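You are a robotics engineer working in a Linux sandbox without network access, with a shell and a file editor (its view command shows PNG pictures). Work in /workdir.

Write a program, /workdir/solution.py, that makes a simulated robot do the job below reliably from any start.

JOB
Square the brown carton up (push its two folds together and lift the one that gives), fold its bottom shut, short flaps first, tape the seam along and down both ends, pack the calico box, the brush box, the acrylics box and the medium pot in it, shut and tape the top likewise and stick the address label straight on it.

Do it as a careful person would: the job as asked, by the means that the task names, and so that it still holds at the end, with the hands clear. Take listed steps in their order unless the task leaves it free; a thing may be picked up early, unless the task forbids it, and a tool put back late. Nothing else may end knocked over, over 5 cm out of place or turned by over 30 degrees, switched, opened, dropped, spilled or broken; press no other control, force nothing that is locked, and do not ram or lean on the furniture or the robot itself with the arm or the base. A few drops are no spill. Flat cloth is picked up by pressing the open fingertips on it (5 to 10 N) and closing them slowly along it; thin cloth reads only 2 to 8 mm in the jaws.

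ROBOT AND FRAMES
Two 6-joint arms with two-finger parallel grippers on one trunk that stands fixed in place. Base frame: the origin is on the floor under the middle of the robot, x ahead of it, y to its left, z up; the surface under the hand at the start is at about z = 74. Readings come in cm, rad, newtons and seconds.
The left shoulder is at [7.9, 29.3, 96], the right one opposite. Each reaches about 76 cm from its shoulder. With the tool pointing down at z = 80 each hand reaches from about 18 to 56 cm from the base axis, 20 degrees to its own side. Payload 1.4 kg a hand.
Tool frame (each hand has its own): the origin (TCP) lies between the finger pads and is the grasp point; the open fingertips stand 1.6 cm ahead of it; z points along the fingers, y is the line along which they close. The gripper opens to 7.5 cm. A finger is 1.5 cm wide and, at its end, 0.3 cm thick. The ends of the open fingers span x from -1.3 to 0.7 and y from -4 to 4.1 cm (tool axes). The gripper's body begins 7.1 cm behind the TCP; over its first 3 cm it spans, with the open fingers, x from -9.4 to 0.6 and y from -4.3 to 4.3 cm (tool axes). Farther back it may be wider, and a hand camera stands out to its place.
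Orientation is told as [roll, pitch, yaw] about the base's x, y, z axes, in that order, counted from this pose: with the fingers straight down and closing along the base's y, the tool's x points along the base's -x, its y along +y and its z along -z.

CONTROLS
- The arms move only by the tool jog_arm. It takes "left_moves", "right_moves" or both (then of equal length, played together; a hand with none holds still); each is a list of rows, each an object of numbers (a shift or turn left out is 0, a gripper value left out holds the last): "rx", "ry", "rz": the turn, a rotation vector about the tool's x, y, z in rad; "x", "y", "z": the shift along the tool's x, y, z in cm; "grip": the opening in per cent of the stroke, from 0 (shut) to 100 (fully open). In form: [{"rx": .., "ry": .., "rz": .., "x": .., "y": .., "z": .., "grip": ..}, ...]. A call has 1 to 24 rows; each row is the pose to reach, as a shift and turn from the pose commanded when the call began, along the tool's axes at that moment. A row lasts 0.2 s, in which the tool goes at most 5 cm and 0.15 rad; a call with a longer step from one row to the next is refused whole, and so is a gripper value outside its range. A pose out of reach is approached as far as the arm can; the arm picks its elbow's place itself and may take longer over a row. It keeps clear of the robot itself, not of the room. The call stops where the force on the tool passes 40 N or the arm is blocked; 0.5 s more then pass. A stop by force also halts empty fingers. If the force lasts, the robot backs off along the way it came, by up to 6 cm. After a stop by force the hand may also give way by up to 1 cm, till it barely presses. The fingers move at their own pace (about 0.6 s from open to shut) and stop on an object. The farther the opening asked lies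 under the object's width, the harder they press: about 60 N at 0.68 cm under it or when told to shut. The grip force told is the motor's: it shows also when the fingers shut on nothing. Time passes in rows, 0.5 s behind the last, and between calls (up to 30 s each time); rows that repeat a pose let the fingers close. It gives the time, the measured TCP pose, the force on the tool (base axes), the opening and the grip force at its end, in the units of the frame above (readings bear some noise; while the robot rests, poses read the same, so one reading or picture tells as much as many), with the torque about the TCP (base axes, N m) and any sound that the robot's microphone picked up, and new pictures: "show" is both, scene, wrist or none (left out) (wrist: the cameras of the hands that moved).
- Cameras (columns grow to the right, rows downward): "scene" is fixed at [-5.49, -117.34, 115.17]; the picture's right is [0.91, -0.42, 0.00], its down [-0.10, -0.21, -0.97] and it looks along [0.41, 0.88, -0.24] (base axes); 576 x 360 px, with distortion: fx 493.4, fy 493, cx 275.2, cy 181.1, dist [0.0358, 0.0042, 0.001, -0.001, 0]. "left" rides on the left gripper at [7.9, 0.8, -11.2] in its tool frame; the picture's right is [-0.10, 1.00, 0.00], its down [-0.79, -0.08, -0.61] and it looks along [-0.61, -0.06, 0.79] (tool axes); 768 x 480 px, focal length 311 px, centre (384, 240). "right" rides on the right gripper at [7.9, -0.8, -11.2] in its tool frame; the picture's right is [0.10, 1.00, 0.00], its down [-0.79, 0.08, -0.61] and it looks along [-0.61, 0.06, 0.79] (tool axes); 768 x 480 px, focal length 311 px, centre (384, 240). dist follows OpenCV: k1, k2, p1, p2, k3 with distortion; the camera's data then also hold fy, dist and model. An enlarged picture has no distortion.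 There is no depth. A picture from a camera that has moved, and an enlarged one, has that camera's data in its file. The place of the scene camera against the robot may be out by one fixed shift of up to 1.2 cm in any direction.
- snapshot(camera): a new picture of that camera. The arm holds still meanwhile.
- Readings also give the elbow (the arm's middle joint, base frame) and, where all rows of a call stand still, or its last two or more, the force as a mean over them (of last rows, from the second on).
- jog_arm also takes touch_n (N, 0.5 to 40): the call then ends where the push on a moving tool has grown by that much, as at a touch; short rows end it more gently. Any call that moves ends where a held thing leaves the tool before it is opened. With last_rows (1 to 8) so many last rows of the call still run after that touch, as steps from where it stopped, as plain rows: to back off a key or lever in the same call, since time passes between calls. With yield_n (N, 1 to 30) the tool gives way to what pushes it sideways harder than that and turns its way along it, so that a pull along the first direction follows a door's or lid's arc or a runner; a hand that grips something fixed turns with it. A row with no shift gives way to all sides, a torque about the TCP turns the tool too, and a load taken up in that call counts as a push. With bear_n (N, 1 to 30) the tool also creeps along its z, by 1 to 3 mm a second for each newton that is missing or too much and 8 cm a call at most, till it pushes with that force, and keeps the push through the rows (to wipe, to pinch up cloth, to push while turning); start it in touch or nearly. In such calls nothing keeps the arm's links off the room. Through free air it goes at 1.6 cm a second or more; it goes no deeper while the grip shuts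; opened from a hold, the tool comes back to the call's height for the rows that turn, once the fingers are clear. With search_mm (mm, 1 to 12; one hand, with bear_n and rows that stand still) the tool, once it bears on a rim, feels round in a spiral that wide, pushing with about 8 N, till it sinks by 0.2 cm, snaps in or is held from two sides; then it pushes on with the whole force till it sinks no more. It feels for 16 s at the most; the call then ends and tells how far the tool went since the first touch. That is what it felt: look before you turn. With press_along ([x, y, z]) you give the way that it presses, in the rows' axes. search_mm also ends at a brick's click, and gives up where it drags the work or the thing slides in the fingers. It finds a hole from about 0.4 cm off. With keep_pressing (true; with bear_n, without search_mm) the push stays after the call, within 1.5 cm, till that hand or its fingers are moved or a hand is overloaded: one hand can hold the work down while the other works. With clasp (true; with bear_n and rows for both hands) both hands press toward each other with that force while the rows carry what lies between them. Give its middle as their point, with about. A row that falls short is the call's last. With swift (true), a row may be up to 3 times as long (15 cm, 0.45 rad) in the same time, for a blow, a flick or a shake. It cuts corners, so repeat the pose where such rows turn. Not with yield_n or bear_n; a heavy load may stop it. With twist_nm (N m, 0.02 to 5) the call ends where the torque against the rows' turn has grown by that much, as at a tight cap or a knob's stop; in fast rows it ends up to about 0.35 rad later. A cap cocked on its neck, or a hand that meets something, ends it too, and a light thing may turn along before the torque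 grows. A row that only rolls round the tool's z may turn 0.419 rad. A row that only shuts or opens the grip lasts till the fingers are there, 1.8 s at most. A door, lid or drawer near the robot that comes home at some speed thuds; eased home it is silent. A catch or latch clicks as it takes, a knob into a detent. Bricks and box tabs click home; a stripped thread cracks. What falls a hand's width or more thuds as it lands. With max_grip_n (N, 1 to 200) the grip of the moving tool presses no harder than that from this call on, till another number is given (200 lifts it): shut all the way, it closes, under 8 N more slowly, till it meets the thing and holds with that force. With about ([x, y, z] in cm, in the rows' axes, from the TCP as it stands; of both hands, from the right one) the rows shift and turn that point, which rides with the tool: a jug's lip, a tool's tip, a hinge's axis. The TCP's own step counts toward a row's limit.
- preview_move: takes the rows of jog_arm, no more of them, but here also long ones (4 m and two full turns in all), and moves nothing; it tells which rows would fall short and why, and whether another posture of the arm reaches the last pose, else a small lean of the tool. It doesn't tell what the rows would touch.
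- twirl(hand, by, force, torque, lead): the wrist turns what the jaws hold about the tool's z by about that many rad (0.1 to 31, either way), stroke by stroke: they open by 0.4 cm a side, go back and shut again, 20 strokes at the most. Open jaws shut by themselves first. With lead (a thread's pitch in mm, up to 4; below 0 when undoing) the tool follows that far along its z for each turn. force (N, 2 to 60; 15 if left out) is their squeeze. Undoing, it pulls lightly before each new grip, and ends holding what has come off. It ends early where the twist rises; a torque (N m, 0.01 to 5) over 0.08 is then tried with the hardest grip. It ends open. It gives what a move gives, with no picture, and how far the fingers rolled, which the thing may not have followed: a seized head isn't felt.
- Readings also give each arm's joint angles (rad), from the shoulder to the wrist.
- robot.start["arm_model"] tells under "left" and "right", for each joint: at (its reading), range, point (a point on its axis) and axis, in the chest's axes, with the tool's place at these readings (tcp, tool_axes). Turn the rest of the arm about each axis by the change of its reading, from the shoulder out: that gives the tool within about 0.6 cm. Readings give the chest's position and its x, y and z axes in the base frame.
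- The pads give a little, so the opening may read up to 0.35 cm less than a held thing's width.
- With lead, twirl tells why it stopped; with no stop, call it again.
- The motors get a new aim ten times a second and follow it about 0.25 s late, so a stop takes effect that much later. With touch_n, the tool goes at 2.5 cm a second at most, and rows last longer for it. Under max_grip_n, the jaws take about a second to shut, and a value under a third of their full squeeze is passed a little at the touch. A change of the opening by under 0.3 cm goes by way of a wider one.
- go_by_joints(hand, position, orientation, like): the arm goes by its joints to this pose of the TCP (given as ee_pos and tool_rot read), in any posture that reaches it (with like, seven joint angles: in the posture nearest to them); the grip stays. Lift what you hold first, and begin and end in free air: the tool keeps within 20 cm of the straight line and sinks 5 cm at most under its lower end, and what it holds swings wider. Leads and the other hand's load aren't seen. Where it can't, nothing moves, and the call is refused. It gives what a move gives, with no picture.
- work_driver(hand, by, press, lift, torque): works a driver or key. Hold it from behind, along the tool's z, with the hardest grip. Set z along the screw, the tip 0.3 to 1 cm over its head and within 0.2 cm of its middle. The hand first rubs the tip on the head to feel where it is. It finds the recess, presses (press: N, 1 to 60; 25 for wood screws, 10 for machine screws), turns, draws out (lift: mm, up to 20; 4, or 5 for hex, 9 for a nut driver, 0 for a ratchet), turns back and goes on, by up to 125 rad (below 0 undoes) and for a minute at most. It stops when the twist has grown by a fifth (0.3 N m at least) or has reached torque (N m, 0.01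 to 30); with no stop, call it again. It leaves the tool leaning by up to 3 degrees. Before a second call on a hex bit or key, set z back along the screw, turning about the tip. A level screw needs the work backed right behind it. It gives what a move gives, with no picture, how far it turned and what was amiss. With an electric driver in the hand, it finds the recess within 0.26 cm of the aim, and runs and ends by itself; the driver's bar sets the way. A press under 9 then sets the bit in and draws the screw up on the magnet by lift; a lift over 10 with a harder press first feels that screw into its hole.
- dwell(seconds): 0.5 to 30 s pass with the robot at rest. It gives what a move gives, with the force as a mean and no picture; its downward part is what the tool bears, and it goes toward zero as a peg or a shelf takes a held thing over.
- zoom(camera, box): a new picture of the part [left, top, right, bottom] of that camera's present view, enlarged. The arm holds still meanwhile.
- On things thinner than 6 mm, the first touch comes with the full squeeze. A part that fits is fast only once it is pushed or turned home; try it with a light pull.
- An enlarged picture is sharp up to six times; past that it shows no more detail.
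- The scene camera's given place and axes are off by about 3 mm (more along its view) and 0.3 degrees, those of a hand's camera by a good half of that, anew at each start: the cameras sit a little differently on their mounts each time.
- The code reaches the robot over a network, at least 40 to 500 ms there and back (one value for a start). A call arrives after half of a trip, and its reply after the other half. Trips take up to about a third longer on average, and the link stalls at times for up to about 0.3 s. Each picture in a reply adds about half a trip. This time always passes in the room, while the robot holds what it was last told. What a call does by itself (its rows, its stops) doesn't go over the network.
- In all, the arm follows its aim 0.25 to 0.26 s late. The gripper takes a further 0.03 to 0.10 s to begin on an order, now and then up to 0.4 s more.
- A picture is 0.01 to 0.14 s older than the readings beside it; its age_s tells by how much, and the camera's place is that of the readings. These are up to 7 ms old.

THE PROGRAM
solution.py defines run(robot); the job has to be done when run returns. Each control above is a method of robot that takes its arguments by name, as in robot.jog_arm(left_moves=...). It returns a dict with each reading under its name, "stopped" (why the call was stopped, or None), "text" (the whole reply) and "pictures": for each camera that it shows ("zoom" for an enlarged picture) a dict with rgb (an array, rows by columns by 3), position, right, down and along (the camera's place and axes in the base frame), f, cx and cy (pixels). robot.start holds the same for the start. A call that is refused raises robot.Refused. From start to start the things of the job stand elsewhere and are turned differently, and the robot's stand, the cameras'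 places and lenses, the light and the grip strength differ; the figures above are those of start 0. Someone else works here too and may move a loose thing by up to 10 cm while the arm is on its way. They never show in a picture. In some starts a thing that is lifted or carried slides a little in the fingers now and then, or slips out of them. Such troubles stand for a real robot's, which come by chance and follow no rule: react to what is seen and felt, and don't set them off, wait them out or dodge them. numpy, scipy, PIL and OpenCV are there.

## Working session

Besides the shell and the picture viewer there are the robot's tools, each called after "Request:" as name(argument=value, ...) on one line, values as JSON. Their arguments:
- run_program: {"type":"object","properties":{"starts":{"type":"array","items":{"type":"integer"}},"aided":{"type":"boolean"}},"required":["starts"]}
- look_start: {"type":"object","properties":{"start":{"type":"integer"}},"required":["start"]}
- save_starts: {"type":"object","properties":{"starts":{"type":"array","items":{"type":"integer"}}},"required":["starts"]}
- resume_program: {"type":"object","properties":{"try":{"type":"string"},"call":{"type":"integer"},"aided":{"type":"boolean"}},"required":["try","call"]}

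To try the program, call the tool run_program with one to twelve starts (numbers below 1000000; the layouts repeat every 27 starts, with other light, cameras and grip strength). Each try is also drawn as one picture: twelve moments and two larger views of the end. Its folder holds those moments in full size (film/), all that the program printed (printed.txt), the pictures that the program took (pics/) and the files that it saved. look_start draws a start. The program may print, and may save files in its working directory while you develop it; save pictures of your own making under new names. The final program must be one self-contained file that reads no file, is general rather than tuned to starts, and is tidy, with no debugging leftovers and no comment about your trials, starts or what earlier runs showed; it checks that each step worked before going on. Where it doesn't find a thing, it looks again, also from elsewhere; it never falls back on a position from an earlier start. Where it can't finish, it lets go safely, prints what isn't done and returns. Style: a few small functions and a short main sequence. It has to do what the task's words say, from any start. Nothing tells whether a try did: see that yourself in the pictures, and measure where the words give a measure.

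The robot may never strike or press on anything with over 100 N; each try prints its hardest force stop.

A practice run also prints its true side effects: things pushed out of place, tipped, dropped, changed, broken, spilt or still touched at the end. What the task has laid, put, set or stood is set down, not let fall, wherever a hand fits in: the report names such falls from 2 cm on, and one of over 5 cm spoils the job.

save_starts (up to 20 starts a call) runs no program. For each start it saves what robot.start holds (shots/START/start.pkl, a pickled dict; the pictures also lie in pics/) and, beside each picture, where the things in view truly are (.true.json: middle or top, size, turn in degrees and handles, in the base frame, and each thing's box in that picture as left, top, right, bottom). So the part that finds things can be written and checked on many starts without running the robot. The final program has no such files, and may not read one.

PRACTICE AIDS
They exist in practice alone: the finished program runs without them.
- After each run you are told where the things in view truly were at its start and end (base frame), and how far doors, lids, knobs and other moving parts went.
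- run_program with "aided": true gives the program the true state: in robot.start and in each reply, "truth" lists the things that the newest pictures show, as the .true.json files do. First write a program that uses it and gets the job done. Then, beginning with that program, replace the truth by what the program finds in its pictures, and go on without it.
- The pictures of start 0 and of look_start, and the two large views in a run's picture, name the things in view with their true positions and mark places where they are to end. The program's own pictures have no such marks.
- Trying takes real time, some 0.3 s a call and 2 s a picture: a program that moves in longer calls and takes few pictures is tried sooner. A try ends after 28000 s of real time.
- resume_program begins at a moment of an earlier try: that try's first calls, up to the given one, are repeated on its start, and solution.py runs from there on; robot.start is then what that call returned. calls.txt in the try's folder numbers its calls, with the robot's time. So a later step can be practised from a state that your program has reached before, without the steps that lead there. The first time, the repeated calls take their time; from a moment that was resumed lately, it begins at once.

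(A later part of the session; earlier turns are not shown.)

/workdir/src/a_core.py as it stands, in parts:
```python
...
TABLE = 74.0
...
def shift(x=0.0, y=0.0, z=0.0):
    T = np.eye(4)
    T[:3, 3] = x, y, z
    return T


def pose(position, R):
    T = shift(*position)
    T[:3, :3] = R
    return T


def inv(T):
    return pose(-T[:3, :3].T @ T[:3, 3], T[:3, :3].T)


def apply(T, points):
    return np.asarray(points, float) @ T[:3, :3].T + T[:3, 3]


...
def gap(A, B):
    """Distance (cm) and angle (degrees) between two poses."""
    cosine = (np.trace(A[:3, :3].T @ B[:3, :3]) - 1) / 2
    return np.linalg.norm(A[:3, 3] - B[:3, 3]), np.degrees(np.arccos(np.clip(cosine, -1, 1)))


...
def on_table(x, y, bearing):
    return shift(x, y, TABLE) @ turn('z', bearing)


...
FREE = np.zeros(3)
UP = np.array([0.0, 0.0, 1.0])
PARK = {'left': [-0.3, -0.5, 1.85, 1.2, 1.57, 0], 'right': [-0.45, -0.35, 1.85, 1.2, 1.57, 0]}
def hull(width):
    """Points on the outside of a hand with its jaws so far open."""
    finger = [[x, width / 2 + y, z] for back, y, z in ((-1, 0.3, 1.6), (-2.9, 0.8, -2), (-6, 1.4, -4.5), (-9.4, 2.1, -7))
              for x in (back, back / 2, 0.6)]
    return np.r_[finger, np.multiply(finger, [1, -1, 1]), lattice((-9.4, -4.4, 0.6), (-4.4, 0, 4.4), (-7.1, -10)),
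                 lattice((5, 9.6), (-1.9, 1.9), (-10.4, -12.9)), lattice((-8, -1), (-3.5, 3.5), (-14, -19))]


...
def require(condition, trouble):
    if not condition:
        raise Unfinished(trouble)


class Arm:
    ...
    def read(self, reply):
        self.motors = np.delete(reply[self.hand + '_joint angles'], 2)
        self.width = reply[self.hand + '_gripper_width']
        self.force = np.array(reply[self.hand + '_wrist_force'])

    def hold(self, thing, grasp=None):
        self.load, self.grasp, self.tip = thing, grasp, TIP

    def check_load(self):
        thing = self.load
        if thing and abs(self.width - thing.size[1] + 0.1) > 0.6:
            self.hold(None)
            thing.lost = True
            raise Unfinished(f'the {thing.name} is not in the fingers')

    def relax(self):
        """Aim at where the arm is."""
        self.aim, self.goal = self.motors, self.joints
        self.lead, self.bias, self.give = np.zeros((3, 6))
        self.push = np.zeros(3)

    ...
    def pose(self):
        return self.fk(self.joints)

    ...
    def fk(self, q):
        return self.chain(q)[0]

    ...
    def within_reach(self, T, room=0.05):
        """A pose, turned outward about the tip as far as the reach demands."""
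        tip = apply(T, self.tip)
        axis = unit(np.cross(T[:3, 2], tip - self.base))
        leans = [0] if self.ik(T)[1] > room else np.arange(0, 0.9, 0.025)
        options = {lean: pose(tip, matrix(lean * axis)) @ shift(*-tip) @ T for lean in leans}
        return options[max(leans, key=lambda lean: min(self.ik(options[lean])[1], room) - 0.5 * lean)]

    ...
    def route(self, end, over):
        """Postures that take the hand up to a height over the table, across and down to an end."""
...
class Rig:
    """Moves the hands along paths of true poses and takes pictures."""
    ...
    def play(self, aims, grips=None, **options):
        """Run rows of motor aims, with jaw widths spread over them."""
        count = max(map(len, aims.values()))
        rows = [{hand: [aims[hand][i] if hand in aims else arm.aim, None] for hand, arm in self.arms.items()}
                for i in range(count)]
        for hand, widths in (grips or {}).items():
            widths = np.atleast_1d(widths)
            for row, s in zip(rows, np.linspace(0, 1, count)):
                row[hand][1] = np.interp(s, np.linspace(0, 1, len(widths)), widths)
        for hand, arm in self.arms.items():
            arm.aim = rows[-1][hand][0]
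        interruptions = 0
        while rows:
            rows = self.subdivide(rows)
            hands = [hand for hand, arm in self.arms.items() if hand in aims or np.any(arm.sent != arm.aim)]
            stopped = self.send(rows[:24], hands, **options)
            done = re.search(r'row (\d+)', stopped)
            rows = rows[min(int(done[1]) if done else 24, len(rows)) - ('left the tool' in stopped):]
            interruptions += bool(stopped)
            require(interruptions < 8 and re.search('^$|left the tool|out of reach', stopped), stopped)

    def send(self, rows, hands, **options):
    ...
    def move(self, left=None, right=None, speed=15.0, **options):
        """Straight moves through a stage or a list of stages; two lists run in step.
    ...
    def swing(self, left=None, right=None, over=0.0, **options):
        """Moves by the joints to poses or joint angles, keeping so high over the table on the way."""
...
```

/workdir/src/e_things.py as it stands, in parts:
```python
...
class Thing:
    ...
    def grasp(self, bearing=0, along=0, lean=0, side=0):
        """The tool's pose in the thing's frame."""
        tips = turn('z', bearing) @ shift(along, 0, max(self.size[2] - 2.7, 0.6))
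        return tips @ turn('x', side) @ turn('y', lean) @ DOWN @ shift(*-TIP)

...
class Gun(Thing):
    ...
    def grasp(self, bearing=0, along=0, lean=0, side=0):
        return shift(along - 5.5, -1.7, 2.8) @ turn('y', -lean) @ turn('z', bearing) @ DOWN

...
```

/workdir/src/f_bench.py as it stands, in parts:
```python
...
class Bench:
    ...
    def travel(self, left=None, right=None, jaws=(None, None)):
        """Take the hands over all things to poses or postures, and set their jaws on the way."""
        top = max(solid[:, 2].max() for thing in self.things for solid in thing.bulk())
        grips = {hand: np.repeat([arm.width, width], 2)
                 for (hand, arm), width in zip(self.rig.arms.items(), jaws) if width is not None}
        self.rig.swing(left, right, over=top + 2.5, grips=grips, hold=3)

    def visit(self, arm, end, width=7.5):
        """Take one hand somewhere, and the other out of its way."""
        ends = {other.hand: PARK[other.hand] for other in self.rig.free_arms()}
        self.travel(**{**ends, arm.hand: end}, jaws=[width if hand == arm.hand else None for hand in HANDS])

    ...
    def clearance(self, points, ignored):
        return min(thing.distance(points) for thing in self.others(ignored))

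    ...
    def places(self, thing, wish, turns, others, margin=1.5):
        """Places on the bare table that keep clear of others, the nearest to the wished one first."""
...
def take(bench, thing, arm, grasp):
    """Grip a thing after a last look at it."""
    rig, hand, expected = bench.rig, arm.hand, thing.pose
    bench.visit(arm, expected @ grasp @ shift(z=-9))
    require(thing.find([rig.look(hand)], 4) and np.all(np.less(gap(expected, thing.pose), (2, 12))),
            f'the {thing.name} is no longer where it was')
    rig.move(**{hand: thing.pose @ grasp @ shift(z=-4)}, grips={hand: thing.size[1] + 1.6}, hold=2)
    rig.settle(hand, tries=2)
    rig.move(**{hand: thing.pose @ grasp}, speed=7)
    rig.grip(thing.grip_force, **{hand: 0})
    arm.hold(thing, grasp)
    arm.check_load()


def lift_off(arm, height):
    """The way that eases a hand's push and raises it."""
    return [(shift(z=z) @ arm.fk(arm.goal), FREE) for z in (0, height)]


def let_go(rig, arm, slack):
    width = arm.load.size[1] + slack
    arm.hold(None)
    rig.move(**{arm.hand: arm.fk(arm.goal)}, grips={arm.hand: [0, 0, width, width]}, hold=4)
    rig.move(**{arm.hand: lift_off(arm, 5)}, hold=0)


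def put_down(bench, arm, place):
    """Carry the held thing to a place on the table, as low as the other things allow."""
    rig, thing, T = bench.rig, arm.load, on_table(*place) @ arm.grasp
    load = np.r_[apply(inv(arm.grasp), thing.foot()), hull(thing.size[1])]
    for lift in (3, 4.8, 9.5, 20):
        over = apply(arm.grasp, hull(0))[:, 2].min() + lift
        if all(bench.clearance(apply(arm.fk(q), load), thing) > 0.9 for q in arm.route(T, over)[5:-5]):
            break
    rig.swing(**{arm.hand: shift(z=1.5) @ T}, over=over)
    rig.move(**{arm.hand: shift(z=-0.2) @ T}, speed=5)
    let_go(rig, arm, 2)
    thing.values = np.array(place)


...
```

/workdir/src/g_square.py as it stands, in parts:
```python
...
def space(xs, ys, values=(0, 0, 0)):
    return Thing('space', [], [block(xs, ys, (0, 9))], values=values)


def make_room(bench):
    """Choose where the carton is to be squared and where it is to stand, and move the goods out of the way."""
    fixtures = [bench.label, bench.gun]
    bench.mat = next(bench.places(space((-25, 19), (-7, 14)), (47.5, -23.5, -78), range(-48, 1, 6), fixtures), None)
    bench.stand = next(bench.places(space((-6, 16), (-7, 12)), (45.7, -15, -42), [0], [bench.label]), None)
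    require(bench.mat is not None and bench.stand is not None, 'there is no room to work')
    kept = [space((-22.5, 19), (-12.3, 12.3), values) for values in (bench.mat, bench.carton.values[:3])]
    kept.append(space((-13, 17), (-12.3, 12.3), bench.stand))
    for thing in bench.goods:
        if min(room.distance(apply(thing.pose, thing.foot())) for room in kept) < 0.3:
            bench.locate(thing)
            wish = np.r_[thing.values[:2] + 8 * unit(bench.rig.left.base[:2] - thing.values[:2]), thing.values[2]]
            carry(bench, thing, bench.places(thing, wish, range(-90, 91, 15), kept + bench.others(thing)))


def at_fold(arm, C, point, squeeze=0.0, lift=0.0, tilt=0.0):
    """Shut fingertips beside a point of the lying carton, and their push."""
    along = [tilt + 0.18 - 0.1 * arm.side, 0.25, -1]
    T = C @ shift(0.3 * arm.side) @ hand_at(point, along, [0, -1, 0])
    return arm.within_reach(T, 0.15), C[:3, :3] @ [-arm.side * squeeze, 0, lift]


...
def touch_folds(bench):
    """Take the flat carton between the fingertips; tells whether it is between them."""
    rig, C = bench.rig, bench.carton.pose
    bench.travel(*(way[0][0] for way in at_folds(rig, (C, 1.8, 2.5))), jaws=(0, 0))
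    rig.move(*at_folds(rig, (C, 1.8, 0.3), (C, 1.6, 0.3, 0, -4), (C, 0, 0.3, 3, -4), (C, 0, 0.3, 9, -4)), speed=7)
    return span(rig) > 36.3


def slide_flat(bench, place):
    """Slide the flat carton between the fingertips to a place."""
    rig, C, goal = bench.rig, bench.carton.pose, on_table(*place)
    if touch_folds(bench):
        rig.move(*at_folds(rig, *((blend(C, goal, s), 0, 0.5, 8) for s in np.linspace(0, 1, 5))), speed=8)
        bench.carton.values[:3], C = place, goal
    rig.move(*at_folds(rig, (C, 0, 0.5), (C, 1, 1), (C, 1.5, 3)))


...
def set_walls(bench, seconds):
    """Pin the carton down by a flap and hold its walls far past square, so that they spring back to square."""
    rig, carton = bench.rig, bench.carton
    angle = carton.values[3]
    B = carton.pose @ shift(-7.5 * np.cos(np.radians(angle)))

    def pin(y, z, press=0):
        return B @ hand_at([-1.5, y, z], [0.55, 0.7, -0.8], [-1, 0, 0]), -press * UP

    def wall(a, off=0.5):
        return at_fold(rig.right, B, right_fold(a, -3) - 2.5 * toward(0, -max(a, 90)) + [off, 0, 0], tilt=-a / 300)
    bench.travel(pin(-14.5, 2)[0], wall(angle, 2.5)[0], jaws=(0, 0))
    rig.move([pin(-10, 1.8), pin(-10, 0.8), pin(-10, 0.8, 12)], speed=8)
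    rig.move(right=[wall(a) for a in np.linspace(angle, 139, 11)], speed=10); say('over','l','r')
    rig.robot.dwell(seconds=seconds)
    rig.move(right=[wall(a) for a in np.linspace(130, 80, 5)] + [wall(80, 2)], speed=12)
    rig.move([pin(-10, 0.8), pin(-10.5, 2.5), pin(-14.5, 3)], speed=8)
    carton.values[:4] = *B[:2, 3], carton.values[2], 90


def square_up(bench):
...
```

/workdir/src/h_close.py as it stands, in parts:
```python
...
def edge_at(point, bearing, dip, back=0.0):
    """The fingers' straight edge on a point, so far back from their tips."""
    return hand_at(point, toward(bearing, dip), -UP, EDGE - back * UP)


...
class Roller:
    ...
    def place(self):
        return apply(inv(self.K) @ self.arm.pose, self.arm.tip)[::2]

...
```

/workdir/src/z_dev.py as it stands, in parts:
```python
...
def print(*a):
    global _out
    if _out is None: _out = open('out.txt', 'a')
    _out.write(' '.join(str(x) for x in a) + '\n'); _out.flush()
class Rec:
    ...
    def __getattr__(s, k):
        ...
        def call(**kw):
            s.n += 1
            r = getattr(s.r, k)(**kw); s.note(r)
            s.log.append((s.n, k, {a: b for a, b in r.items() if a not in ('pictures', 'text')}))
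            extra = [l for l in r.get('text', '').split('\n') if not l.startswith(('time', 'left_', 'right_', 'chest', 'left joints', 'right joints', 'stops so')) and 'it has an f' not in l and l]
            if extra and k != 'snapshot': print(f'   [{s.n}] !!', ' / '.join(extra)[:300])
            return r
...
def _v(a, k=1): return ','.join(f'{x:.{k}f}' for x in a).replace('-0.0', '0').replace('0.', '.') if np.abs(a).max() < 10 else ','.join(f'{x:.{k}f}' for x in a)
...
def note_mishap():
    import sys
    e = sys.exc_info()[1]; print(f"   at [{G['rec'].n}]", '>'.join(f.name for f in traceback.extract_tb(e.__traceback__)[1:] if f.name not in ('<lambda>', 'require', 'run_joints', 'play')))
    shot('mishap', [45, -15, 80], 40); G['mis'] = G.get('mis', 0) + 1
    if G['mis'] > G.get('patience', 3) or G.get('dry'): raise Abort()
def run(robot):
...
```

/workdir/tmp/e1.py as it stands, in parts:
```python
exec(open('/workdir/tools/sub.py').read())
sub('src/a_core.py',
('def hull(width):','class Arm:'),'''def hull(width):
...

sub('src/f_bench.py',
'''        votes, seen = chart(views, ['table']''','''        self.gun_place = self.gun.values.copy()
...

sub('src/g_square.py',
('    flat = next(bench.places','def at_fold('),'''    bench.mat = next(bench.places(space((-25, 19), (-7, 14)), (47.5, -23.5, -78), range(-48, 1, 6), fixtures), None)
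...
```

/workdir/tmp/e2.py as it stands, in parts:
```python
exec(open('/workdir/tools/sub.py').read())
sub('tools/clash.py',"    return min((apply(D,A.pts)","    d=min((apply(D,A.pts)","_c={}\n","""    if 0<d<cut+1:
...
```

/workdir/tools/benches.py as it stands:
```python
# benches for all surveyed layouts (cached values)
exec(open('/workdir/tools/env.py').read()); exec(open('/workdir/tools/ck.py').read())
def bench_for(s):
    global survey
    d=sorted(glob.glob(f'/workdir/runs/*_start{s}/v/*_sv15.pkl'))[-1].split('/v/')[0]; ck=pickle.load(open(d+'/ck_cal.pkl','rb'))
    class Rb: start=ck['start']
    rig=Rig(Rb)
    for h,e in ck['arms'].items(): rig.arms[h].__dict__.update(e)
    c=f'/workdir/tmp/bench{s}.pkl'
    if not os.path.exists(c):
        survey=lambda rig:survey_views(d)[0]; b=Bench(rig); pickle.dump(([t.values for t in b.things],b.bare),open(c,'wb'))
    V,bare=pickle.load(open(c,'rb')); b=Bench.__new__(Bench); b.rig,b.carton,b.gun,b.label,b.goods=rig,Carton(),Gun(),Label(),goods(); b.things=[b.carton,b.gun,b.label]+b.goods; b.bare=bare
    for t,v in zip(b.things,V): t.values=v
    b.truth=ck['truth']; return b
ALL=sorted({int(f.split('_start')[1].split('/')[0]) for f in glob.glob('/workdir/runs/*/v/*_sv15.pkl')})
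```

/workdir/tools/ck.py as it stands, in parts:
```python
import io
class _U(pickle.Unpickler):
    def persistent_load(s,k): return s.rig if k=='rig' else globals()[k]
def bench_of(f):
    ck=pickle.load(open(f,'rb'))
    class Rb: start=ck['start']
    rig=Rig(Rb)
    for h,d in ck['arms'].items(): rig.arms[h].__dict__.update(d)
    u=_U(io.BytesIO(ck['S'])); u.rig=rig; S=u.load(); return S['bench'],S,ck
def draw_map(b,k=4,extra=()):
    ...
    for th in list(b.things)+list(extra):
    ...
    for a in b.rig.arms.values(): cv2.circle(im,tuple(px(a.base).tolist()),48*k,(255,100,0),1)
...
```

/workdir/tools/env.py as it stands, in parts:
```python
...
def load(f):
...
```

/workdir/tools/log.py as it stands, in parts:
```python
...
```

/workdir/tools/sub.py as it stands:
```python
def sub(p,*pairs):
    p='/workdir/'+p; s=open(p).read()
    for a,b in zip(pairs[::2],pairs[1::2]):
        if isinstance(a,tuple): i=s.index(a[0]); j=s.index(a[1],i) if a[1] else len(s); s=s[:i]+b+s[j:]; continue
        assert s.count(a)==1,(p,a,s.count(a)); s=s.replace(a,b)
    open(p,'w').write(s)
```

```bash
cd /workdir && python3 - <<'E'
exec(open('tools/sub.py').read())
sub('src/a_core.py',
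"abs(self.width - thing.size[1] + 0.1) > 0.6","np.abs(self.width - thing.size[1:] + 0.1).min() > 0.6",
"""            require(interruptions < 8 and re.search('^$|left the tool|out of reach', stopped), stopped)
""","""            pressing = 'blocked' in stopped and any(arm.push.any() for arm in self.arms.values())
            require(interruptions < 6 and (pressing or re.search('^$|left the tool|out of reach', stopped)), stopped)
""")
sub('src/f_bench.py',
"    arm.hold(thing, grasp)\n","    arm.hold(thing, shift(z=arm.pose[2, 3] - TABLE - grasp[2, 3]) @ grasp)\n",
("    for lift in (3, 4.8, 9.5, 20):","    let_go(rig, arm, 2)"),
"""    for lift in (3, 5.5, 10, 20):
        over = apply(arm.grasp, hull(arm.width))[:, 2].min() + lift
        if all(bench.clearance(apply(arm.fk(q), load), thing) > 1.6 for q in arm.route(T, over)[4:-4]):
            break
    rig.move(**{arm.hand: arm.fk(arm.route(T, over)[4])}, speed=10, hold=0)
    rig.swing(**{arm.hand: shift(z=min(lift, 5.5)) @ T}, over=over)
    rig.move(**{arm.hand: [shift(z=z) @ T for z in (0.8, 0.3, -0.15)]}, speed=8)
    require(place is thing.values or arm.pose[2, 3] < T[2, 3] + 0.9, f'the {thing.name} does not come down')
""")
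sub('src/g_square.py',
"""    bench.mat = next(bench.places(space((-25, 19), (-7, 14)), (47.5, -23.5, -78), range(-48, 1, 6), fixtures), None)
""","""    mats = bench.places(space((-25, 19), (-7, 14)), (47.5, -23.5, -78), range(-48, 1, 6), fixtures)
    bench.mat = max(itertools.islice(mats, 200), key=lambda place: min(place[0], 47), default=None)
""",
"arm.within_reach(T, 0.15)","arm.within_reach(T, 0.5)",
"(C, 0, 0.3, 9, -4)), speed=7)","(C, 0, 0.3, 7, -5)), speed=7)",
"0, 0.5, 8) for s","0, 0.3, 6, -2) for s")
E
grep -n "follow((2, 9)" src/g_square.py; ./go square; ./dryall 1 4 10 20 6 9
```

```text
77:        follow((2, 9), (2, 18))
07:50:13
square_up>set_walls>T LR n=2: 4: 2.1 j5-upper, 20: 2.2 j5-upper
look_at>visit>T LR n=2: 4: 1.3 j5-upper, 20: 1.3 j5-upper
push_folds>follow lE n=1: 10: -0.4 body-addre0
```

```bash
cd /workdir && cat > tmp/t5.py <<'E'
exec(open('/workdir/tools/benches.py').read())
np.set_printoptions(precision=1)
for s in ALL:
    b=bench_for(s); fx=[b.label,b.gun]; o=[]
    for sp in (space((-25,19),(-7,14)),space((-28,19),(-7,13))):
        m=max(itertools.islice(b.places(sp,(47.5,-23.5,-78),range(-48,13,6),fx),200),key=lambda p:min(p[0],46),default=None); o.append(m)
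        o.append(apply(inv(on_table(*m))@b.label.pose,[-4.5,-3,0])[:2])
    print(s,b.carton.values[:3],b.label.values,*o)
E
python3 tmp/t5.py; cat tmp/d/4.txt tmp/d/10.txt
```

```text
0 [ 50.8 -23.3 -97.1] [61.1 11.4 -9.2] [ 47.5 -23.5 -78. ] [-30.1  15.3] [ 47.5 -23.5 -78. ] [-30.1  15.3]
1 [ 53.5 -23.5 -78. ] [45.7 15.6 33.1] [ 47.5 -23.5 -78. ] [-34.2   3.2] [ 47.5 -23.5 -78. ] [-34.2   3.2]
2 [ 48.2 -12.5 -77.6] [48.4 24.1 34.5] [ 47.5 -22.  -72. ] [-39.4  11.7] [ 47.5 -22.  -72. ] [-39.4  11.7]
3 [ 47.5 -18.6 -77.1] [55.3 13.7 16.1] [ 47.5 -23.5 -78. ] [-31.5  11.1] [ 47.5 -23.5 -72. ] [-30.1  14.4]
4 [ 52.3 -29.3 -83.8] [60.9  2.7 32.6] [ 47.5 -23.5 -72. ] [-16.7  17.2] [ 47.5 -23.5 -72. ] [-16.7  17.2]
5 [ 46.7 -22.6 -98.5] [55.  11.  13.3] [ 47.5 -23.5 -84. ] [-29.9   7. ] [ 46.  -23.5 -72. ] [-27.4  14.5]
6 [ 55.1 -27.5 -83.5] [57.8 16.2 36.3] [ 47.5 -23.5 -78. ] [-32.1  15.5] [ 47.5 -23.5 -78. ] [-32.1  15.5]
7 [ 52.2 -30.  -78.9] [59.8  8.3 12.9] [ 47.5 -23.5 -72. ] [-23.9  16.8] [ 47.5 -23.5 -72. ] [-23.9  16.8]
8 [ 49.6 -21.9 -92.7] [56.2 12.6  8. ] [ 47.5 -23.5 -78. ] [-30.9  11.4] [ 47.5 -23.5 -72. ] [-29.5  14.5]
9 [ 54.7 -26.4 -81.1] [ 59.8  12.3 -11.7] [ 47.5 -23.5 -78. ] [-31.5  14.2] [ 47.5 -23.5 -78. ] [-31.5  14.2]
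10 [ 50.7 -29.7 -78.7] [59.9  4.5 20.2] [ 47.5 -23.5 -72. ] [-19.6  16.1] [ 47.5 -23.5 -72. ] [-19.6  16.1]
11 [ 51.8 -29.9 -79. ] [52.1 11.5 40.3] [ 47.5 -23.5 -78. ] [-28.5   9.3] [ 46. -25. -84.] [-30.6   7.9]
13 [ 51.  -29.6 -78.3] [58.4  9.3 24.8] [ 47.5 -23.5 -72. ] [-24.3  16.4] [ 47.5 -23.5 -72. ] [-24.3  16.4]
14 [ 52.1 -17.3 -69.1] [53.1 16.  -4. ] [ 47.5 -23.5 -78. ] [-35.9   8.5] [ 47.5 -23.5 -78. ] [-35.9   8.5]
15 [ 49.8 -14.2 -78.1] [57.3 22.  12.7] [ 46.  -17.5 -72. ] [-31.5  18.2] [ 46.  -17.5 -72. ] [-31.5  18.2]
17 [  52.8  -26.5 -100.4] [55.1  9.9 29.6] [ 47.5 -25.  -72. ] [-27.   14.2] [ 46.  -23.5 -72. ] [-25.1  15.1]
18 [ 52.1 -19.2 -82.4] [59.5 23.3 32.9] [ 47.5 -23.5 -78. ] [-38.9  18.4] [ 47.5 -23.5 -78. ] [-38.9  18.4]
19 [  30.4  -26.1 -130.5] [ 65.4  -2.2 -49.7] [  41.5  -13.  -102. ] [-15.9  15.7] [  43.  -10. -108.] [-14.1  13.5]
20 [ 53.2 -30.1 -74.2] [59.4  4.1 16.2] [ 47.5 -25.  -72. ] [-21.2  15.7] [ 47.5 -23.5 -72. ] [-19.7  15.2]
21 [  53.8  -33.2 -101.6] [58.2  6.8 13.9] [ 46.  -23.5 -72. ] [-22.3  16.2] [ 47.5 -23.5 -72. ] [-22.8  14.8]
23 [ 44.1 -24.4 -91. ] [51.8 16.1 18.1] [ 47.5 -23.5 -78. ] [-34.3   8.3] [ 47.5 -23.5 -78. ] [-34.3   8.3]
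26 [ 52.  -23.3 -54.1] [55.   9.9 31.3] [ 47.5 -23.5 -84. ] [-27.8   8.2] [ 47.5 -23.5 -66. ] [-23.9  16.4]
## dry 059_start4
   square_up>set_walls>travel>swing 32 LR 2.1 j5-upper @8/11
   look_at>visit>travel>swing 39 LR 1.3 j5-upper @2/12
end 42 calls 114 s real 12 cpu 12
## dry 76_start10
   push_folds>follow 40 lE -0.4 body-addre0 @8/19
end 54 calls 134 s real 13 cpu 13
```

```bash
cd /workdir && python3 - <<'E'
exec(open('tools/sub.py').read())
sub('src/g_square.py',
"space((-25, 19), (-7, 14)), (47.5, -23.5, -78), range(-48, 1, 6)","space((-27, 19), (-7, 13)), (47.5, -22.5, -78), range(-48, 7, 6)",
"    carton.values[:4] = *B[:2, 3], carton.values[2], 90\n","    carton.values[:4] = *B[:2, 3], carton.values[2], 90\n    bench.travel(PARK['left'])\n")
E
./go square; ./dryall 4 10 20 5 11 26 17 21
```

```text
07:51:24
square_up>set_walls>T LR n=5: 21: 1.4 j5-upper, 10: 1.7 j5-upper, 4: 2.0 j5-upper
push_folds>follow lE n=1: 5: 0.2 body-addre1
```

```bash
cd /workdir && python3 - <<'E'
exec(open('tools/sub.py').read())
sub('src/g_square.py',
"    bench.travel(PARK['left'])\n","    bench.travel(right=PARK['right'])\n",
"""    bench.travel(pin(-14.5, 2)[0], wall(angle, 2.5)[0], jaws=(0, 0))
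    rig.move([pin(-10, 1.8), pin(-10, 0.8), pin(-10, 0.8, 12)], speed=8)
""","""    bench.visit(rig.left, pin(-14, 2)[0], 0)
    rig.move([pin(-10, 1.8), pin(-10, 0.8), pin(-10, 0.8, 12)], speed=8)
    bench.visit(rig.right, wall(angle, 2.5)[0], 0)
""","pin(-14.5, 3)","pin(-14, 3)")
E
./go square; ./dryall 4 10 20 21
```

```text
07:52:44
```

```bash
cd /workdir && sed -i "s/if extra and k != 'snapshot': print(f'   \[{s.n}\] !!', ' \/ '.join(extra)\[:300\])/extra = [re.sub('; the commanded.*|, approached as far as the arm can| .the readings are.*|the arm w(as|ould) ', '', l) for l in extra if not l.startswith('stopped in') or 'left the tool' not in l]\n            if extra and k != 'snapshot': print(f'   [{s.n}] !!', ' \/ '.join(extra)[:200])/; s/G.get('patience', 3)/G.get('patience', 2)/" src/z_dev.py && ./go end
```

```text
07:53:25
```

Request:
run_program(starts=[1,10], aided=true)

```text
start 1: the program ran to its end; ended at 264 s after 95 calls; force stops 0; side effects: kit label is still touched; kit carton right is still touched; kit carton left is still touched; picture: runs/080_start1/film.png
truly, at the start (base frame, cm): brown carton middle [52.3, -15.9, 74.2], turned -78.0 degrees; calico box middle [35.0, -1.7, 75.8], turned 29.0 degrees; brown carton inside top [48.1, -16.8, 81.8], turned -78.0 degrees; brush box middle [35.4, 5.4, 75.0], turned 13.0 degrees; acrylics box middle [26.8, 19.9, 75.7], turned -138.0 degrees; medium pot middle [38.7, 26.0, 75.9], turned -125.0 degrees; address label middle [45.8, 15.9, 81.5], turned -57.0 degrees; brown carton left bottom flap middle [43.5, -14.2, 74.8], turned to 0.0 degrees (shut 90.0, open 0.0); brown carton front bottom flap middle [43.8, -17.7, 74.2], turned to 0.0 degrees (shut 90.0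, open 0.0); brown carton left wall middle [51.5, -12.5, 74.8], turned to 2.0 degrees (shut 90.0, open 0.0); brown carton back bottom flap middle [47.0, -32.4, 75.1], turned to 0.0 degrees (shut 90.0, open 0.0); label feeder middle [49.0, 17.9, 77.7], turned -57.0 degrees; brown carton left top flap middle [59.6, -10.8, 74.8], turned to 0.0 degrees (shut 90.0, open 0.0); brown carton right bottom flap middle [48.1, -35.7, 74.4], turned to -0.0 degrees (shut 90.0, open 0.0); brown carton front top flap middle [60.7, -14.1, 74.2], turned to 0.0 degrees (shut 90.0, open 0.0); brown carton back wall middle [55.4, -30.6, 75.1], turned to 178.0 degrees (shut 90.0, open 0.0)
truly, at the end (base frame, cm): brown carton middle [48.7, -14.0, 74.2], turned -83.0 degrees; calico box middle [28.4, 10.6, 75.8], turned 14.0 degrees; brush box middle [35.4, 5.4, 75.0], turned 13.0 degrees; acrylics box middle [26.8, 19.9, 75.7], turned -138.0 degrees; medium pot middle [38.7, 26.0, 75.9], turned -125.0 degrees; address label middle [45.8, 15.9, 81.5], turned -57.0 degrees; brown carton left wall middle [47.3, -2.9, 81.9], turned to 90.1 degrees (shut 90.0, open 0.0); brown carton right wall middle [50.1, -25.1, 81.9], turned to 90.1 degrees (shut 90.0, open 0.0); brown carton left top flap middle [55.5, -1.9, 81.9], turned to 0.0 degrees (shut 90.0, open 0.0); brown carton right bottom flap middle [41.9, -26.2, 81.8], turned to 0.0 degrees (shut 90.0, open 0.0); brown carton right top flap middle [58.3, -24.1, 81.8], turned to -0.0 degrees (shut 90.0, open 0.0); brown carton left bottom flap middle [39.1, -3.9, 81.9], turned to -0.8 degrees (shut 90.0, open 0.0); brown carton back wall middle [48.7, -14.0, 89.5], turned to 89.9 degrees (shut 90.0, open 0.0); brown carton back top flap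 middle [57.3, -12.9, 89.5], turned to 0.0 degrees (shut 90.0, open 0.0); brown carton front top flap middle [57.3, -13.0, 74.2], turned to 0.2 degrees (shut 90.0, open 0.0); brown carton back bottom flap middle [40.1, -15.1, 89.5], turned to 0.0 degrees (shut 90.0, open 0.0)
truly, parts that move: brown carton left bottom flap turns from 90 (shut) to 0 (open) degrees: 0 at the start, -0.8 to 0 on the way, -0.8 at the end; brown carton front bottom flap turns from 90 (shut) to 0 (open) degrees: 0 at the start, 0 to 0.2 on the way, 0 at the end; brown carton left wall turns from 90 (shut) to 0 (open) degrees: 2 at the start, 2 to 135 on the way, 90.1 at the end; brown carton back bottom flap turns from 90 (shut) to 0 (open) degrees: 0 at the start, 0 to 0 on the way, 0 at the end; brown carton left top flap turns from 90 (shut) to 0 (open) degrees: 0 at the start, 0 to 0 on the way, 0 at the end; brown carton right bottom flap turns from 90 (shut) to 0 (open) degrees: -0 at the start, -0 to -0 on the way, 0 at the end; brown carton front top flap turns from 90 (shut) to 0 (open) degrees: 0 at the start, 0 to 0.2 on the way, 0.2 at the end; brown carton back wall turns from 90 (shut) to 0 (open) degrees: 178 at the start, 45 to 178 on the way, 89.9 at the end

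start 10: the program ran to its end; ended at 335 s after 114 calls; force stops 0; side effects: kit gun is still touched; picture: runs/080_start10/film.png
truly, at the start (base frame, cm): brown carton middle [49.7, -22.2, 74.2], turned -78.0 degrees; calico box middle [43.6, -5.1, 75.8], turned 3.0 degrees; brown carton inside top [45.6, -23.0, 81.8], turned -78.0 degrees; brush box middle [44.4, 0.4, 75.0], turned 13.0 degrees; acrylics box middle [33.1, 7.5, 75.7], turned 5.0 degrees; medium pot middle [53.3, 13.7, 75.9], turned 61.0 degrees; address label middle [60.4, 4.8, 81.5], turned -70.0 degrees; brown carton left bottom flap middle [41.0, -20.4, 74.8], turned to 0.0 degrees (shut 90.0, open 0.0); brown carton front bottom flap middle [41.3, -23.9, 74.2], turned to 0.0 degrees (shut 90.0, open 0.0); brown carton left wall middle [49.0, -18.7, 74.8], turned to 2.0 degrees (shut 90.0, open 0.0); brown carton back bottom flap middle [44.3, -38.6, 75.1], turned to 0.0 degrees (shut 90.0, open 0.0); brown carton right bottom flap middle [45.4, -42.0, 74.4], turned to -0.0 degrees (shut 90.0, open 0.0); brown carton left top flap middle [57.1, -17.1, 74.8], turned to 0.0 degrees (shut 90.0, open 0.0); brown carton back wall middle [52.7, -36.9, 75.1], turned to 178.0 degrees (shut 90.0, open 0.0); brown carton front top flap middle [58.2, -20.4, 74.2], turned to 0.0 degrees (shut 90.0, open 0.0); label feeder middle [64.0, 6.1, 77.7], turned -70.0 degrees
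truly, at the end (base frame, cm): brown carton middle [40.5, -20.9, 86.4], turned -43.0 degrees; calico box middle [43.7, 11.0, 75.8], turned -28.0 degrees; brown carton inside top [45.8, -15.3, 90.6], turned -43.0 degrees; brush box middle [33.6, 17.6, 75.0], turned 45.0 degrees; acrylics box middle [33.1, 7.5, 75.7], turned 5.0 degrees; address label middle [60.4, 4.8, 81.5], turned -70.0 degrees; red tape gun middle [32.9, -41.0, 101.4], turned -25.0 degrees; brown carton left bottom flap middle [37.3, -7.4, 94.6], turned to -0.8 degrees (shut 90.0, open 0.0); brown carton front bottom flap middle [40.5, -20.9, 95.0], turned to -0.0 degrees (shut 90.0, open 0.0); brown carton left wall middle [37.4, -7.4, 86.4], turned to 92.5 degrees (shut 90.0, open 0.0); brown carton back bottom flap middle [50.5, -9.2, 95.0], turned to 0.0 degrees (shut 90.0, open 0.0); brown carton right bottom flap middle [53.7, -22.7, 94.6], turned to -0.0 degrees (shut 90.0, open 0.0); brown carton front top flap middle [40.5, -20.9, 77.8], turned to 0.2 degrees (shut 90.0, open 0.0); brown carton right wall middle [53.7, -22.7, 86.4], turned to 92.5 degrees (shut 90.0, open 0.0); brown carton back wall middle [50.5, -9.2, 86.4], turned to 87.5 degrees (shut 90.0, open 0.0); brown carton left top flap middle [37.4, -7.4, 78.2], turned to 0.0 degrees (shut 90.0, open 0.0)
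truly, parts that move: brown carton left bottom flap turns from 90 (shut) to 0 (open) degrees: 0 at the start, -3.4 to 0.1 on the way, -0.8 at the end; brown carton front bottom flap turns from 90 (shut) to 0 (open) degrees: 0 at the start, -0.1 to 0 on the way, -0 at the end; brown carton left wall turns from 90 (shut) to 0 (open) degrees: 2 at the start, 2 to 135 on the way, 92.5 at the end; brown carton back bottom flap turns from 90 (shut) to 0 (open) degrees: 0 at the start, 0 to 0 on the way, 0 at the end; brown carton right bottom flap turns from 90 (shut) to 0 (open) degrees: -0 at the start, -0 to -0 on the way, -0 at the end; brown carton left top flap turns from 90 (shut) to 0 (open) degrees: 0 at the start, 0 to 0 on the way, 0 at the end; brown carton back wall turns from 90 (shut) to 0 (open) degrees: 178 at the start, 45 to 178 on the way, 87.5 at the end; brown carton front top flap turns from 90 (shut) to 0 (open) degrees: 0 at the start, 0 to 0.2 on the way, 0.2 at the end
```

```bash
cd /workdir && ./show 3 500 '*mishap*' | grep -v heard | cut -c1-170
```

```text
07:58:16
## runs/080_start1
== checkpoint cal at call 21, 30 s, real 40
[24] find calico  s0.95 35.1,-1.6,28.6  err .1,.1,-.4 
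[26] find calico  s0.95 35.2,-1.3,29.2  err .2,.4,.2 
[38] find calico  s0.94 28.2,10.5,13.5  err -.2,-.1,-.5 
== checkpoint room at call 38, 77 s, real 67
[40] find carton  s0.95 54.0,-23.1,-77.9,3.8  err .1,.1,-.2,1.8 
[46] find carton  s0.94 49.1,-21.9,-80.9,3.0  err -.1,.1,.3,1.0 
[50] 45 l d-.1,-.7,.1 F6,1,-13 r d-.6,.4,1.2 F-9,0,-7 | C-2.8,.3 y1 W52
[54] find carton  s0.93 49.2,-20.9,-80.3,36.6  err .0,-.3,.4,1.2 
   [57] !! stopped in row 11 (left hand): blocked
   [58] !! stopped in row 18 (left hand): blocked
   [59] !! stopped in row 24 (left hand): blocked
[59] over l d-.2,.3,.4 F-1,-1,3 r d.5,.3,.1 F2,-1,3 | C-11.7,1.2 y-3 W135
   [61] !! stopped in row 13 (left hand): blocked
[66] find carton  s0.93 48.8,-14.7,-83.5,90.9  err -.2,-.4,-.2,.2 
== checkpoint square at call 66, 179 s, real 142
[70] clasp l d-.6,2.2,1.5 F2,-7,2 r d.1,.2,.2 F-6,1,-1 | C-.4,.3 y0 W90
Mishap: the carton is not clasped.
   at [70] close_carton>stand_carton>set_on_stand
[79] find carton  s0.92 48.7,-14.8,-82.9,90.3  err -.3,-.3,.2,.1 
[82] clasp l d-.7,2.0,1.3 F5,-5,0 r d0,.2,.3 F-6,-0,-0 | C-.5,.2 y-0 
Mishap: the carton is not clasped.
   at [82] close_carton>stand_carton>set_on_stand
[91] find carton  s0.95 48.5,-14.6,-82.8,90.5  err -.2,-.3,-.3,.4 
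[94] clasp l d-.7,2.3,1.5 F4,-6,1 r d-.1,.4,.4 F-5,-0,-0 | C-.6,.3 y0 
Mishap: the carton is not clasped.
   at [94] close_carton>stand_carton>set_on_stand
EXC Abort() experiment:1832 > steps:1830 > persevere:1631 > note_mishap:1760
end 95 calls 264 s real 209 cpu 50
## runs/080_start10
== checkpoint cal at call 21, 37 s, real 43
[23] find calico  s0.92 42.9,-5.1,2.0  err -.7,0,-1.0 
[25] find calico  s0.92 43.0,-5.3,2.5  err -.6,-.2,-.5 
[37] find calico  s0.92 43.1,10.9,-29.1  err -.6,-.1,-1.1 
[39] find brush   s0.88 44.6,-0.5,11.7  err .2,-.9,-1.3 
[41] find brush   s0.87 44.3,0.1,11.6  err -.1,-.3,-1.4 
[53] find brush   s0.77 33.8,17.4,44.6  err .2,-.2,-.4 
== checkpoint room at call 53, 121 s, real 92
[55] find carton  s0.95 50.5,-29.6,-78.3,0.9  err -.7,-.1,0,-1.1 
[61] find carton  s0.95 48.4,-22.6,-73.8,1.1  err -.3,.1,.1,-.9 
[65] 45 l d-.2,-.5,0 F6,1,-12 r d-1.0,0,.8 F-8,1,-6 | C-3.0,.3 y-1  W51
[69] find carton  s0.94 48.1,-21.1,-73.6,34.2   
[74] over l d0,0,.1 F-0,-0,-12 r d.8,.2,.3 F-2,0,-1 | C-11.6,1.2 y-3 W135
[81] find carton  s0.91 46.9,-14.9,-76.7,90.7  err -.3,-.1,-.4,-.1 
== checkpoint square at call 81, 231 s, real 176
[85] clasp l d-.1,.8,.7 F7,1,-1 r d.3,.4,.2 F-6,-1,-0 | C0,.4 y1  W91
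[87] down l d-.2,.3,-.3 F8,-0,1 r d.2,.2,-.1 F-5,-1,1 | C0,-.1 y-1  W93 F -0 0 -1 -0
[91] find carton  s0.88 45.8,-14.7,-43.1,92.8 0,-0,1,0 err .2,.3,.0,.3 92 F -0 0 -1 -0
== checkpoint stand1 at call 91, 269 s, real 200
[93] find tape g  s0.87 70.2,-60.7,31.2  err -.7,.2,.2 
[97] find tape g  s0.89 69.0,-59.1,-14.2  err -1.0,-.3,-1.2 
[100] find tape g  s0.86 68.0,-58.9,-14.4  err -2.0,-.1,-1.4 
   [106] !! stopped in row 4 (right hand): blocked
Mishap: stopped in row 4 (right hand): the arm was blocked; the commanded pose is now the measured one.
   at [106] close_carton>ready_gun>carry>put_down>move
   [109] !! stopped in row 2 (right hand): blocked
[114] find carton  s0.87 45.2,-15.9,-43.2,95.5 3,-2,1,4 err -.4,-.8,.0,3.0 92 F -0 0 -1 -0
EXC PicklingError("Can't pickle <class '<run_path>.Gun'>: import of module '<run_path>' failed") experiment:1832 > steps:1830 > persevere:1628 > <lambda>:1615 > close_car
end 114 calls 334 s real 251 cpu 46
```

```bash
cd /workdir && python3 tools/log.py 080_start10 r 99 112; python3 - <<'E'
import pickle
for n,k,r in pickle.load(open('/workdir/runs/080_start10/log.pkl','rb')):
    for t in r.get('truth',[]):
        if t['name']=='red tape gun' and n>102: print(n,t['centre'],t['yaw'],t['tilt'])
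E
sed -n 104,110p runs/080_start10/calls.txt; python3 tools/log.py 080_start1 l 55 58;  python3 tools/log.py 080_start10 l 70 73
```

```text
103 [70.0, -58.8, 76.9] -13.0 0
104 [70.0, -58.8, 76.9] -13.0 0
105 [70.0, -58.9, 76.9] -13.0 0
106 [69.0, -58.3, 77.8] -13.0 3
107 [69.0, -58.3, 77.8] -13.0 3
108 [69.0, -58.3, 77.8] -13.0 3
109 [68.6, -58.1, 78.1] -13.0 4
110 [33.0, -41.0, 101.5] -25.0 17
111 [32.9, -41.0, 101.4] -25.0 17
112 [32.9, -41.0, 101.4] -25.0 17
113 [32.9, -41.0, 101.4] -25.0 17
114 [32.9, -41.0, 101.4] -25.0 18
104 309.7 s jog_arm
105 311.5 s jog_arm
106 313.8 s jog_arm
107 314.2 s zoom
108 317.5 s jog_arm
109 319.4 s jog_arm
110 325.2 s jog_arm
55 l q 1.19 0.92 1.66 -0.08 2.04 -0.56 tip [ 33.8 -15.5   1.6] w 0.0 F [-0.4  0.1  0.4]
56 l q 1.19 0.92 1.66 -0.08 2.04 -0.56 tip [ 33.8 -15.6   1.6] w 0.0 F [-0.2  0.1  0.6]
57 l q 1.10 0.96 1.61 -0.12 1.99 -0.63 tip [ 38.3 -15.    1.2] w 0.0 F [0.4 0.1 2.4]
58 l q 1.10 0.96 1.61 -0.13 1.99 -0.63 tip [ 38.3 -15.    1.2] w 0.0 F [-0.9  0.5  1.8]Traceback (most recent call last):
  File "/workdir/tools/log.py", line 4, in <module>
    d='/workdir/runs/'+sys.argv[1]; cks=glob.glob(d+'/ck_*.pkl') or glob.glob('/workdir/runs/*_'+sys.argv[1][4:]+'/ck_cal.pkl'); b,S,ck=bench_of(sorted(cks)[-1])
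                                                                                                                                        ~~~~~~~~^^^^^^^^^^^^^^^^^
  File "<string>", line 5, in bench_of
EOFError: Ran out of input
Traceback (most recent call last):
  File "/workdir/tools/log.py", line 4, in <module>
    d='/workdir/runs/'+sys.argv[1]; cks=glob.glob(d+'/ck_*.pkl') or glob.glob('/workdir/runs/*_'+sys.argv[1][4:]+'/ck_cal.pkl'); b,S,ck=bench_of(sorted(cks)[-1])
                                                                                                                                        ~~~~~~~~^^^^^^^^^^^^^^^^^
  File "<string>", line 5, in bench_of
EOFError: Ran out of input
```

```bash
cd /workdir && rm runs/080_start10/ck_stand1.pkl; python3 tools/log.py 080_start10 r 99 110; python3 tools/log.py 080_start10 l 70 73; python3 - <<'E'
import pickle,glob
# gun carried on start 0
for n,k,r in pickle.load(open('/workdir/runs/075_start0/log.pkl','rb')):
    if k=='jog_arm' and 1.8<r['right_gripper_width']<2.4: print(n,r['right_wrist_force'],r['right_moment'],end=' | ')
E
```

```text
99 r q -0.54 0.85 1.38 0.17 1.34 -0.15 tip [ 57.9 -57.9   8. ] w 7.49 F [ 0.1 -0.4  0.2]
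101 r q -0.53 1.00 1.23 0.16 1.36 -0.11 tip [ 60.6 -58.3   4.7] w 4.09 F [-4.   1.1  0.5]
102 r q -0.54 1.00 1.22 0.15 1.35 -0.13 tip [ 60.4 -59.3   4.9] w 3.78 F [-3.   1.3  0.4]
103 r q -0.54 1.00 1.22 0.17 1.34 -0.14 tip [ 60.3 -59.    4.9] w 3.78 F [-2.2  1.5  0.4]
104 r q -0.52 1.19 0.96 0.26 1.35 -0.12 tip [ 63.  -59.4   2. ] w 3.78 F [-4.6  2.8  0.6]
105 r q -0.52 1.19 0.96 0.26 1.36 -0.12 tip [ 63.1 -59.4   2.1] w 2.17 F [-4.5  1.9  0.9]
106 r q -0.52 1.15 0.94 0.36 1.36 -0.12 tip [ 62.1 -58.8   3.4] w 2.17 F [-0.6  0.4 -0.6]
108 r q -0.52 1.16 0.94 0.36 1.36 -0.12 tip [ 62.  -58.8   3.3] w 2.17 F [-1.5  1.  -0.9]
109 r q -0.52 1.14 0.95 0.39 1.36 -0.12 tip [ 61.6 -58.6   3.7] w 2.17 F [-0.2  0.5 -2.2]
110 r q -0.45 -0.41 1.93 1.18 1.54 0.08 tip [ 26.6 -39.8  29. ] w 2.17 F [ 1.1  0.1 -2.4]
70 l q 1.31 0.99 1.47 0.09 2.24 -0.33 tip [ 32.  -17.    1.3] w 0.0 F [-0.7  0.6  1.1]
71 l q 1.31 0.99 1.47 0.07 2.24 -0.33 tip [ 32.2 -17.4   1.4] w 0.0 F [-0.1  0.   0.8]
72 l q 1.22 1.00 1.48 -0.01 2.17 -0.41 tip [ 36.2 -16.4   0.7] w 0.0 F [ 0.3 -1.8 12.7]
73 l q 1.22 1.00 1.48 -0.01 2.17 -0.41 tip [ 36.2 -16.3   0.6] w 0.0 F [-1.4  0.5 14.4]
318 [-0.5, -1.6, 2.6] [0.03, 0.1, 0.03] | 320 [-0.3, -0.4, -5.8] [-0.32, 0.17, 0.02] | 321 [-0.2, 0.6, -4.6] [-0.22, -0.18, -0.01] | 322 [3.8, 0.4, -3.4] [0.1, 0.13, -0.09] | 323 [2.5, -0.6, -3.2] [0.08, 0.1, -0.03] | 324 [3.3, -0.5, -4.5] [-0.08, -0.13, -0.02] | 325 [5.0, -5.0, -3.7] [-0.59, -0.81, 0.04] | 326 [2.9, -2.7, -6.0] [-0.59, -0.74, 0.02] | 327 [4.6, -2.8, -5.6] [-0.54, -0.6, 0.08] | 328 [-3.3, -0.3, -5.3] [0.05, 0.0, -0.01] | 329 [2.6, -0.4, -3.8] [0.05, 0.03, 0.04] | 330 [0.8, -0.4, -2.1] [0.09, 0.16, -0.01] | 331 [3.2, -0.4, 5.8] [0.17, 0.21, 0.04] | 332 [1.6, -1.1, 3.3] [-0.08, 0.13, 0.03] | 333 [2.1, -0.4, 2.3] [-0.02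, -0.04, 0.03] | 334 [3.1, 0.0, 3.3] [-0.03, 0.01, 0.04] | 335 [2.2, -0.6, 4.6] [-0.03, 0.08, 0.0] | 336 [2.2, 0.9, 3.9] [-0.17, -0.2, 0.05] | 337 [2.3, 0.1, 3.6] [-0.25, -0.28, 0.05] | 338 [1.9, -0.5, 3.6] [-0.3, -0.24, 0.08] | 339 [-0.1, -0.7, 4.8] [-0.41, -0.42, 0.04] | 340 [0.9, -2.6, 3.4] [-0.46, -0.53, 0.05] | 341 [0.1, -2.3, 3.0] [-0.45, -0.44, 0.04] | 342 [-0.1, -2.1, 3.2] [-0.39, -0.44, 0.04] | 343 [0.0, -1.6, 2.6] [-0.42, -0.51, 0.08] | 344 [0.0, -0.2, -2.7] [0.14, 0.24, 0.0] | 345 [0.0, -0.4, -3.4] [0.16, 0.21, -0.01] | 346 [-0.2, 0.4, -1.4] [0.24, 0.28, 0.01] | 347 [-2.3, 4.4, -4.1] [0.33, 0.42, -0.02] | 348 [-3.5, 1.2, -3.8] [0.86, 0.77, 0.18] | 349 [-5.8, 4.1, -1.5] [0.81, 0.99, 0.01] | 351 [-1.4, -2.2, -3.7] [0.15, 0.17, -0.01] | 352 [-0.2, 0.5, -5.6] [0.21, 0.2, 0.04] | 353 [0.5, -0.8, -5.3] [0.19, 0.16, 0.05] | 354 [-2.7, -0.5, -4.8] [0.11, 0.0, 0.02] | 355 [-3.3, 3.5, -5.4] [-0.12, -0.29, 0.02] | 356 [0.7, -0.1, -4.0] [-0.26, 0.18, 0.01] | 357 [-0.6, -0.1, -2.3] [-0.2, 0.18, -0.01] | 399 [-2.0, 0.6, 1.4] [0.09, -0.08, 0.14] | 400 [0.7, -0.4, -3.7] [-0.1, 0.35, 0.0] | 401 [0.3, 0.5, -3.7] [-0.08, 0.33, -0.02] | 
```

```bash
cd /workdir && cat > exp/blk.py <<'E'
def experiment(rig,S):
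    b=S['bench']; f=Rig.send; L=[]
    def send(r,rows,hands,**k):
        m={h:a.motors for h,a in r.arms.items()}; o=f(r,rows,hands,**k)
        if not o: m={h:a.motors for h,a in r.arms.items()}
        L.append(' | '.join(f"e{_v(a.fk(rows[-1][h][0])[:3,3]-a.fk(m[h])[:3,3])} {_v(gap(a.fk(rows[-1][h][0]),a.fk(m[h])))} F{_v(a.force,0)} q{_v(np.degrees(rows[-1][h][0]-m[h]),1)}" for h,a in r.arms.items() if h in hands))
        return o
    Rig.send=send
    def ramp(tag,fn,step=1):
        for F in np.arange(5,25,step):
            try: fn(F)
            except Unfinished as e: pass
            if rig.reply['stopped']:
                print(tag,F,'ok',L[-2],'bad',L[-1].split()[1])
                for a in rig.arms.values(): a.relax()
                return
        print(tag,'never',L[-1]); fn(0)
    arm=rig.right
    for x,dip in ((45,60),(52,45),(58,35),(62,25)):
        T=edge_at([x,-32,74.6],-3,dip)
        b.visit(arm,shift(z=3)@T,0); rig.move(right=T,speed=6)
        ramp(f'{x} {dip}',lambda F:rig.move(right=(T,-F*UP)))
        if dip in(45,25):
            ramp(f'{x} {dip} from0',lambda F:rig.move(right=[(T,FREE),(T,-F*UP)]),1.5)
            ramp(f'{x} {dip} eased',lambda F:rig.move(right=[(T,-(F+3)*UP),(T,-F*UP)]),1.5)
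            ramp(f'{x} {dip} jump',lambda F:(rig.move(right=(T,FREE)),L.pop(),rig.move(right=(T,-F*UP))),1.5)
        rig.move(right=lift_off(arm,4))
E
./mk exp/blk.py runs/076_start10/ck_room.pkl nodry
```

```text
07:59:15
```

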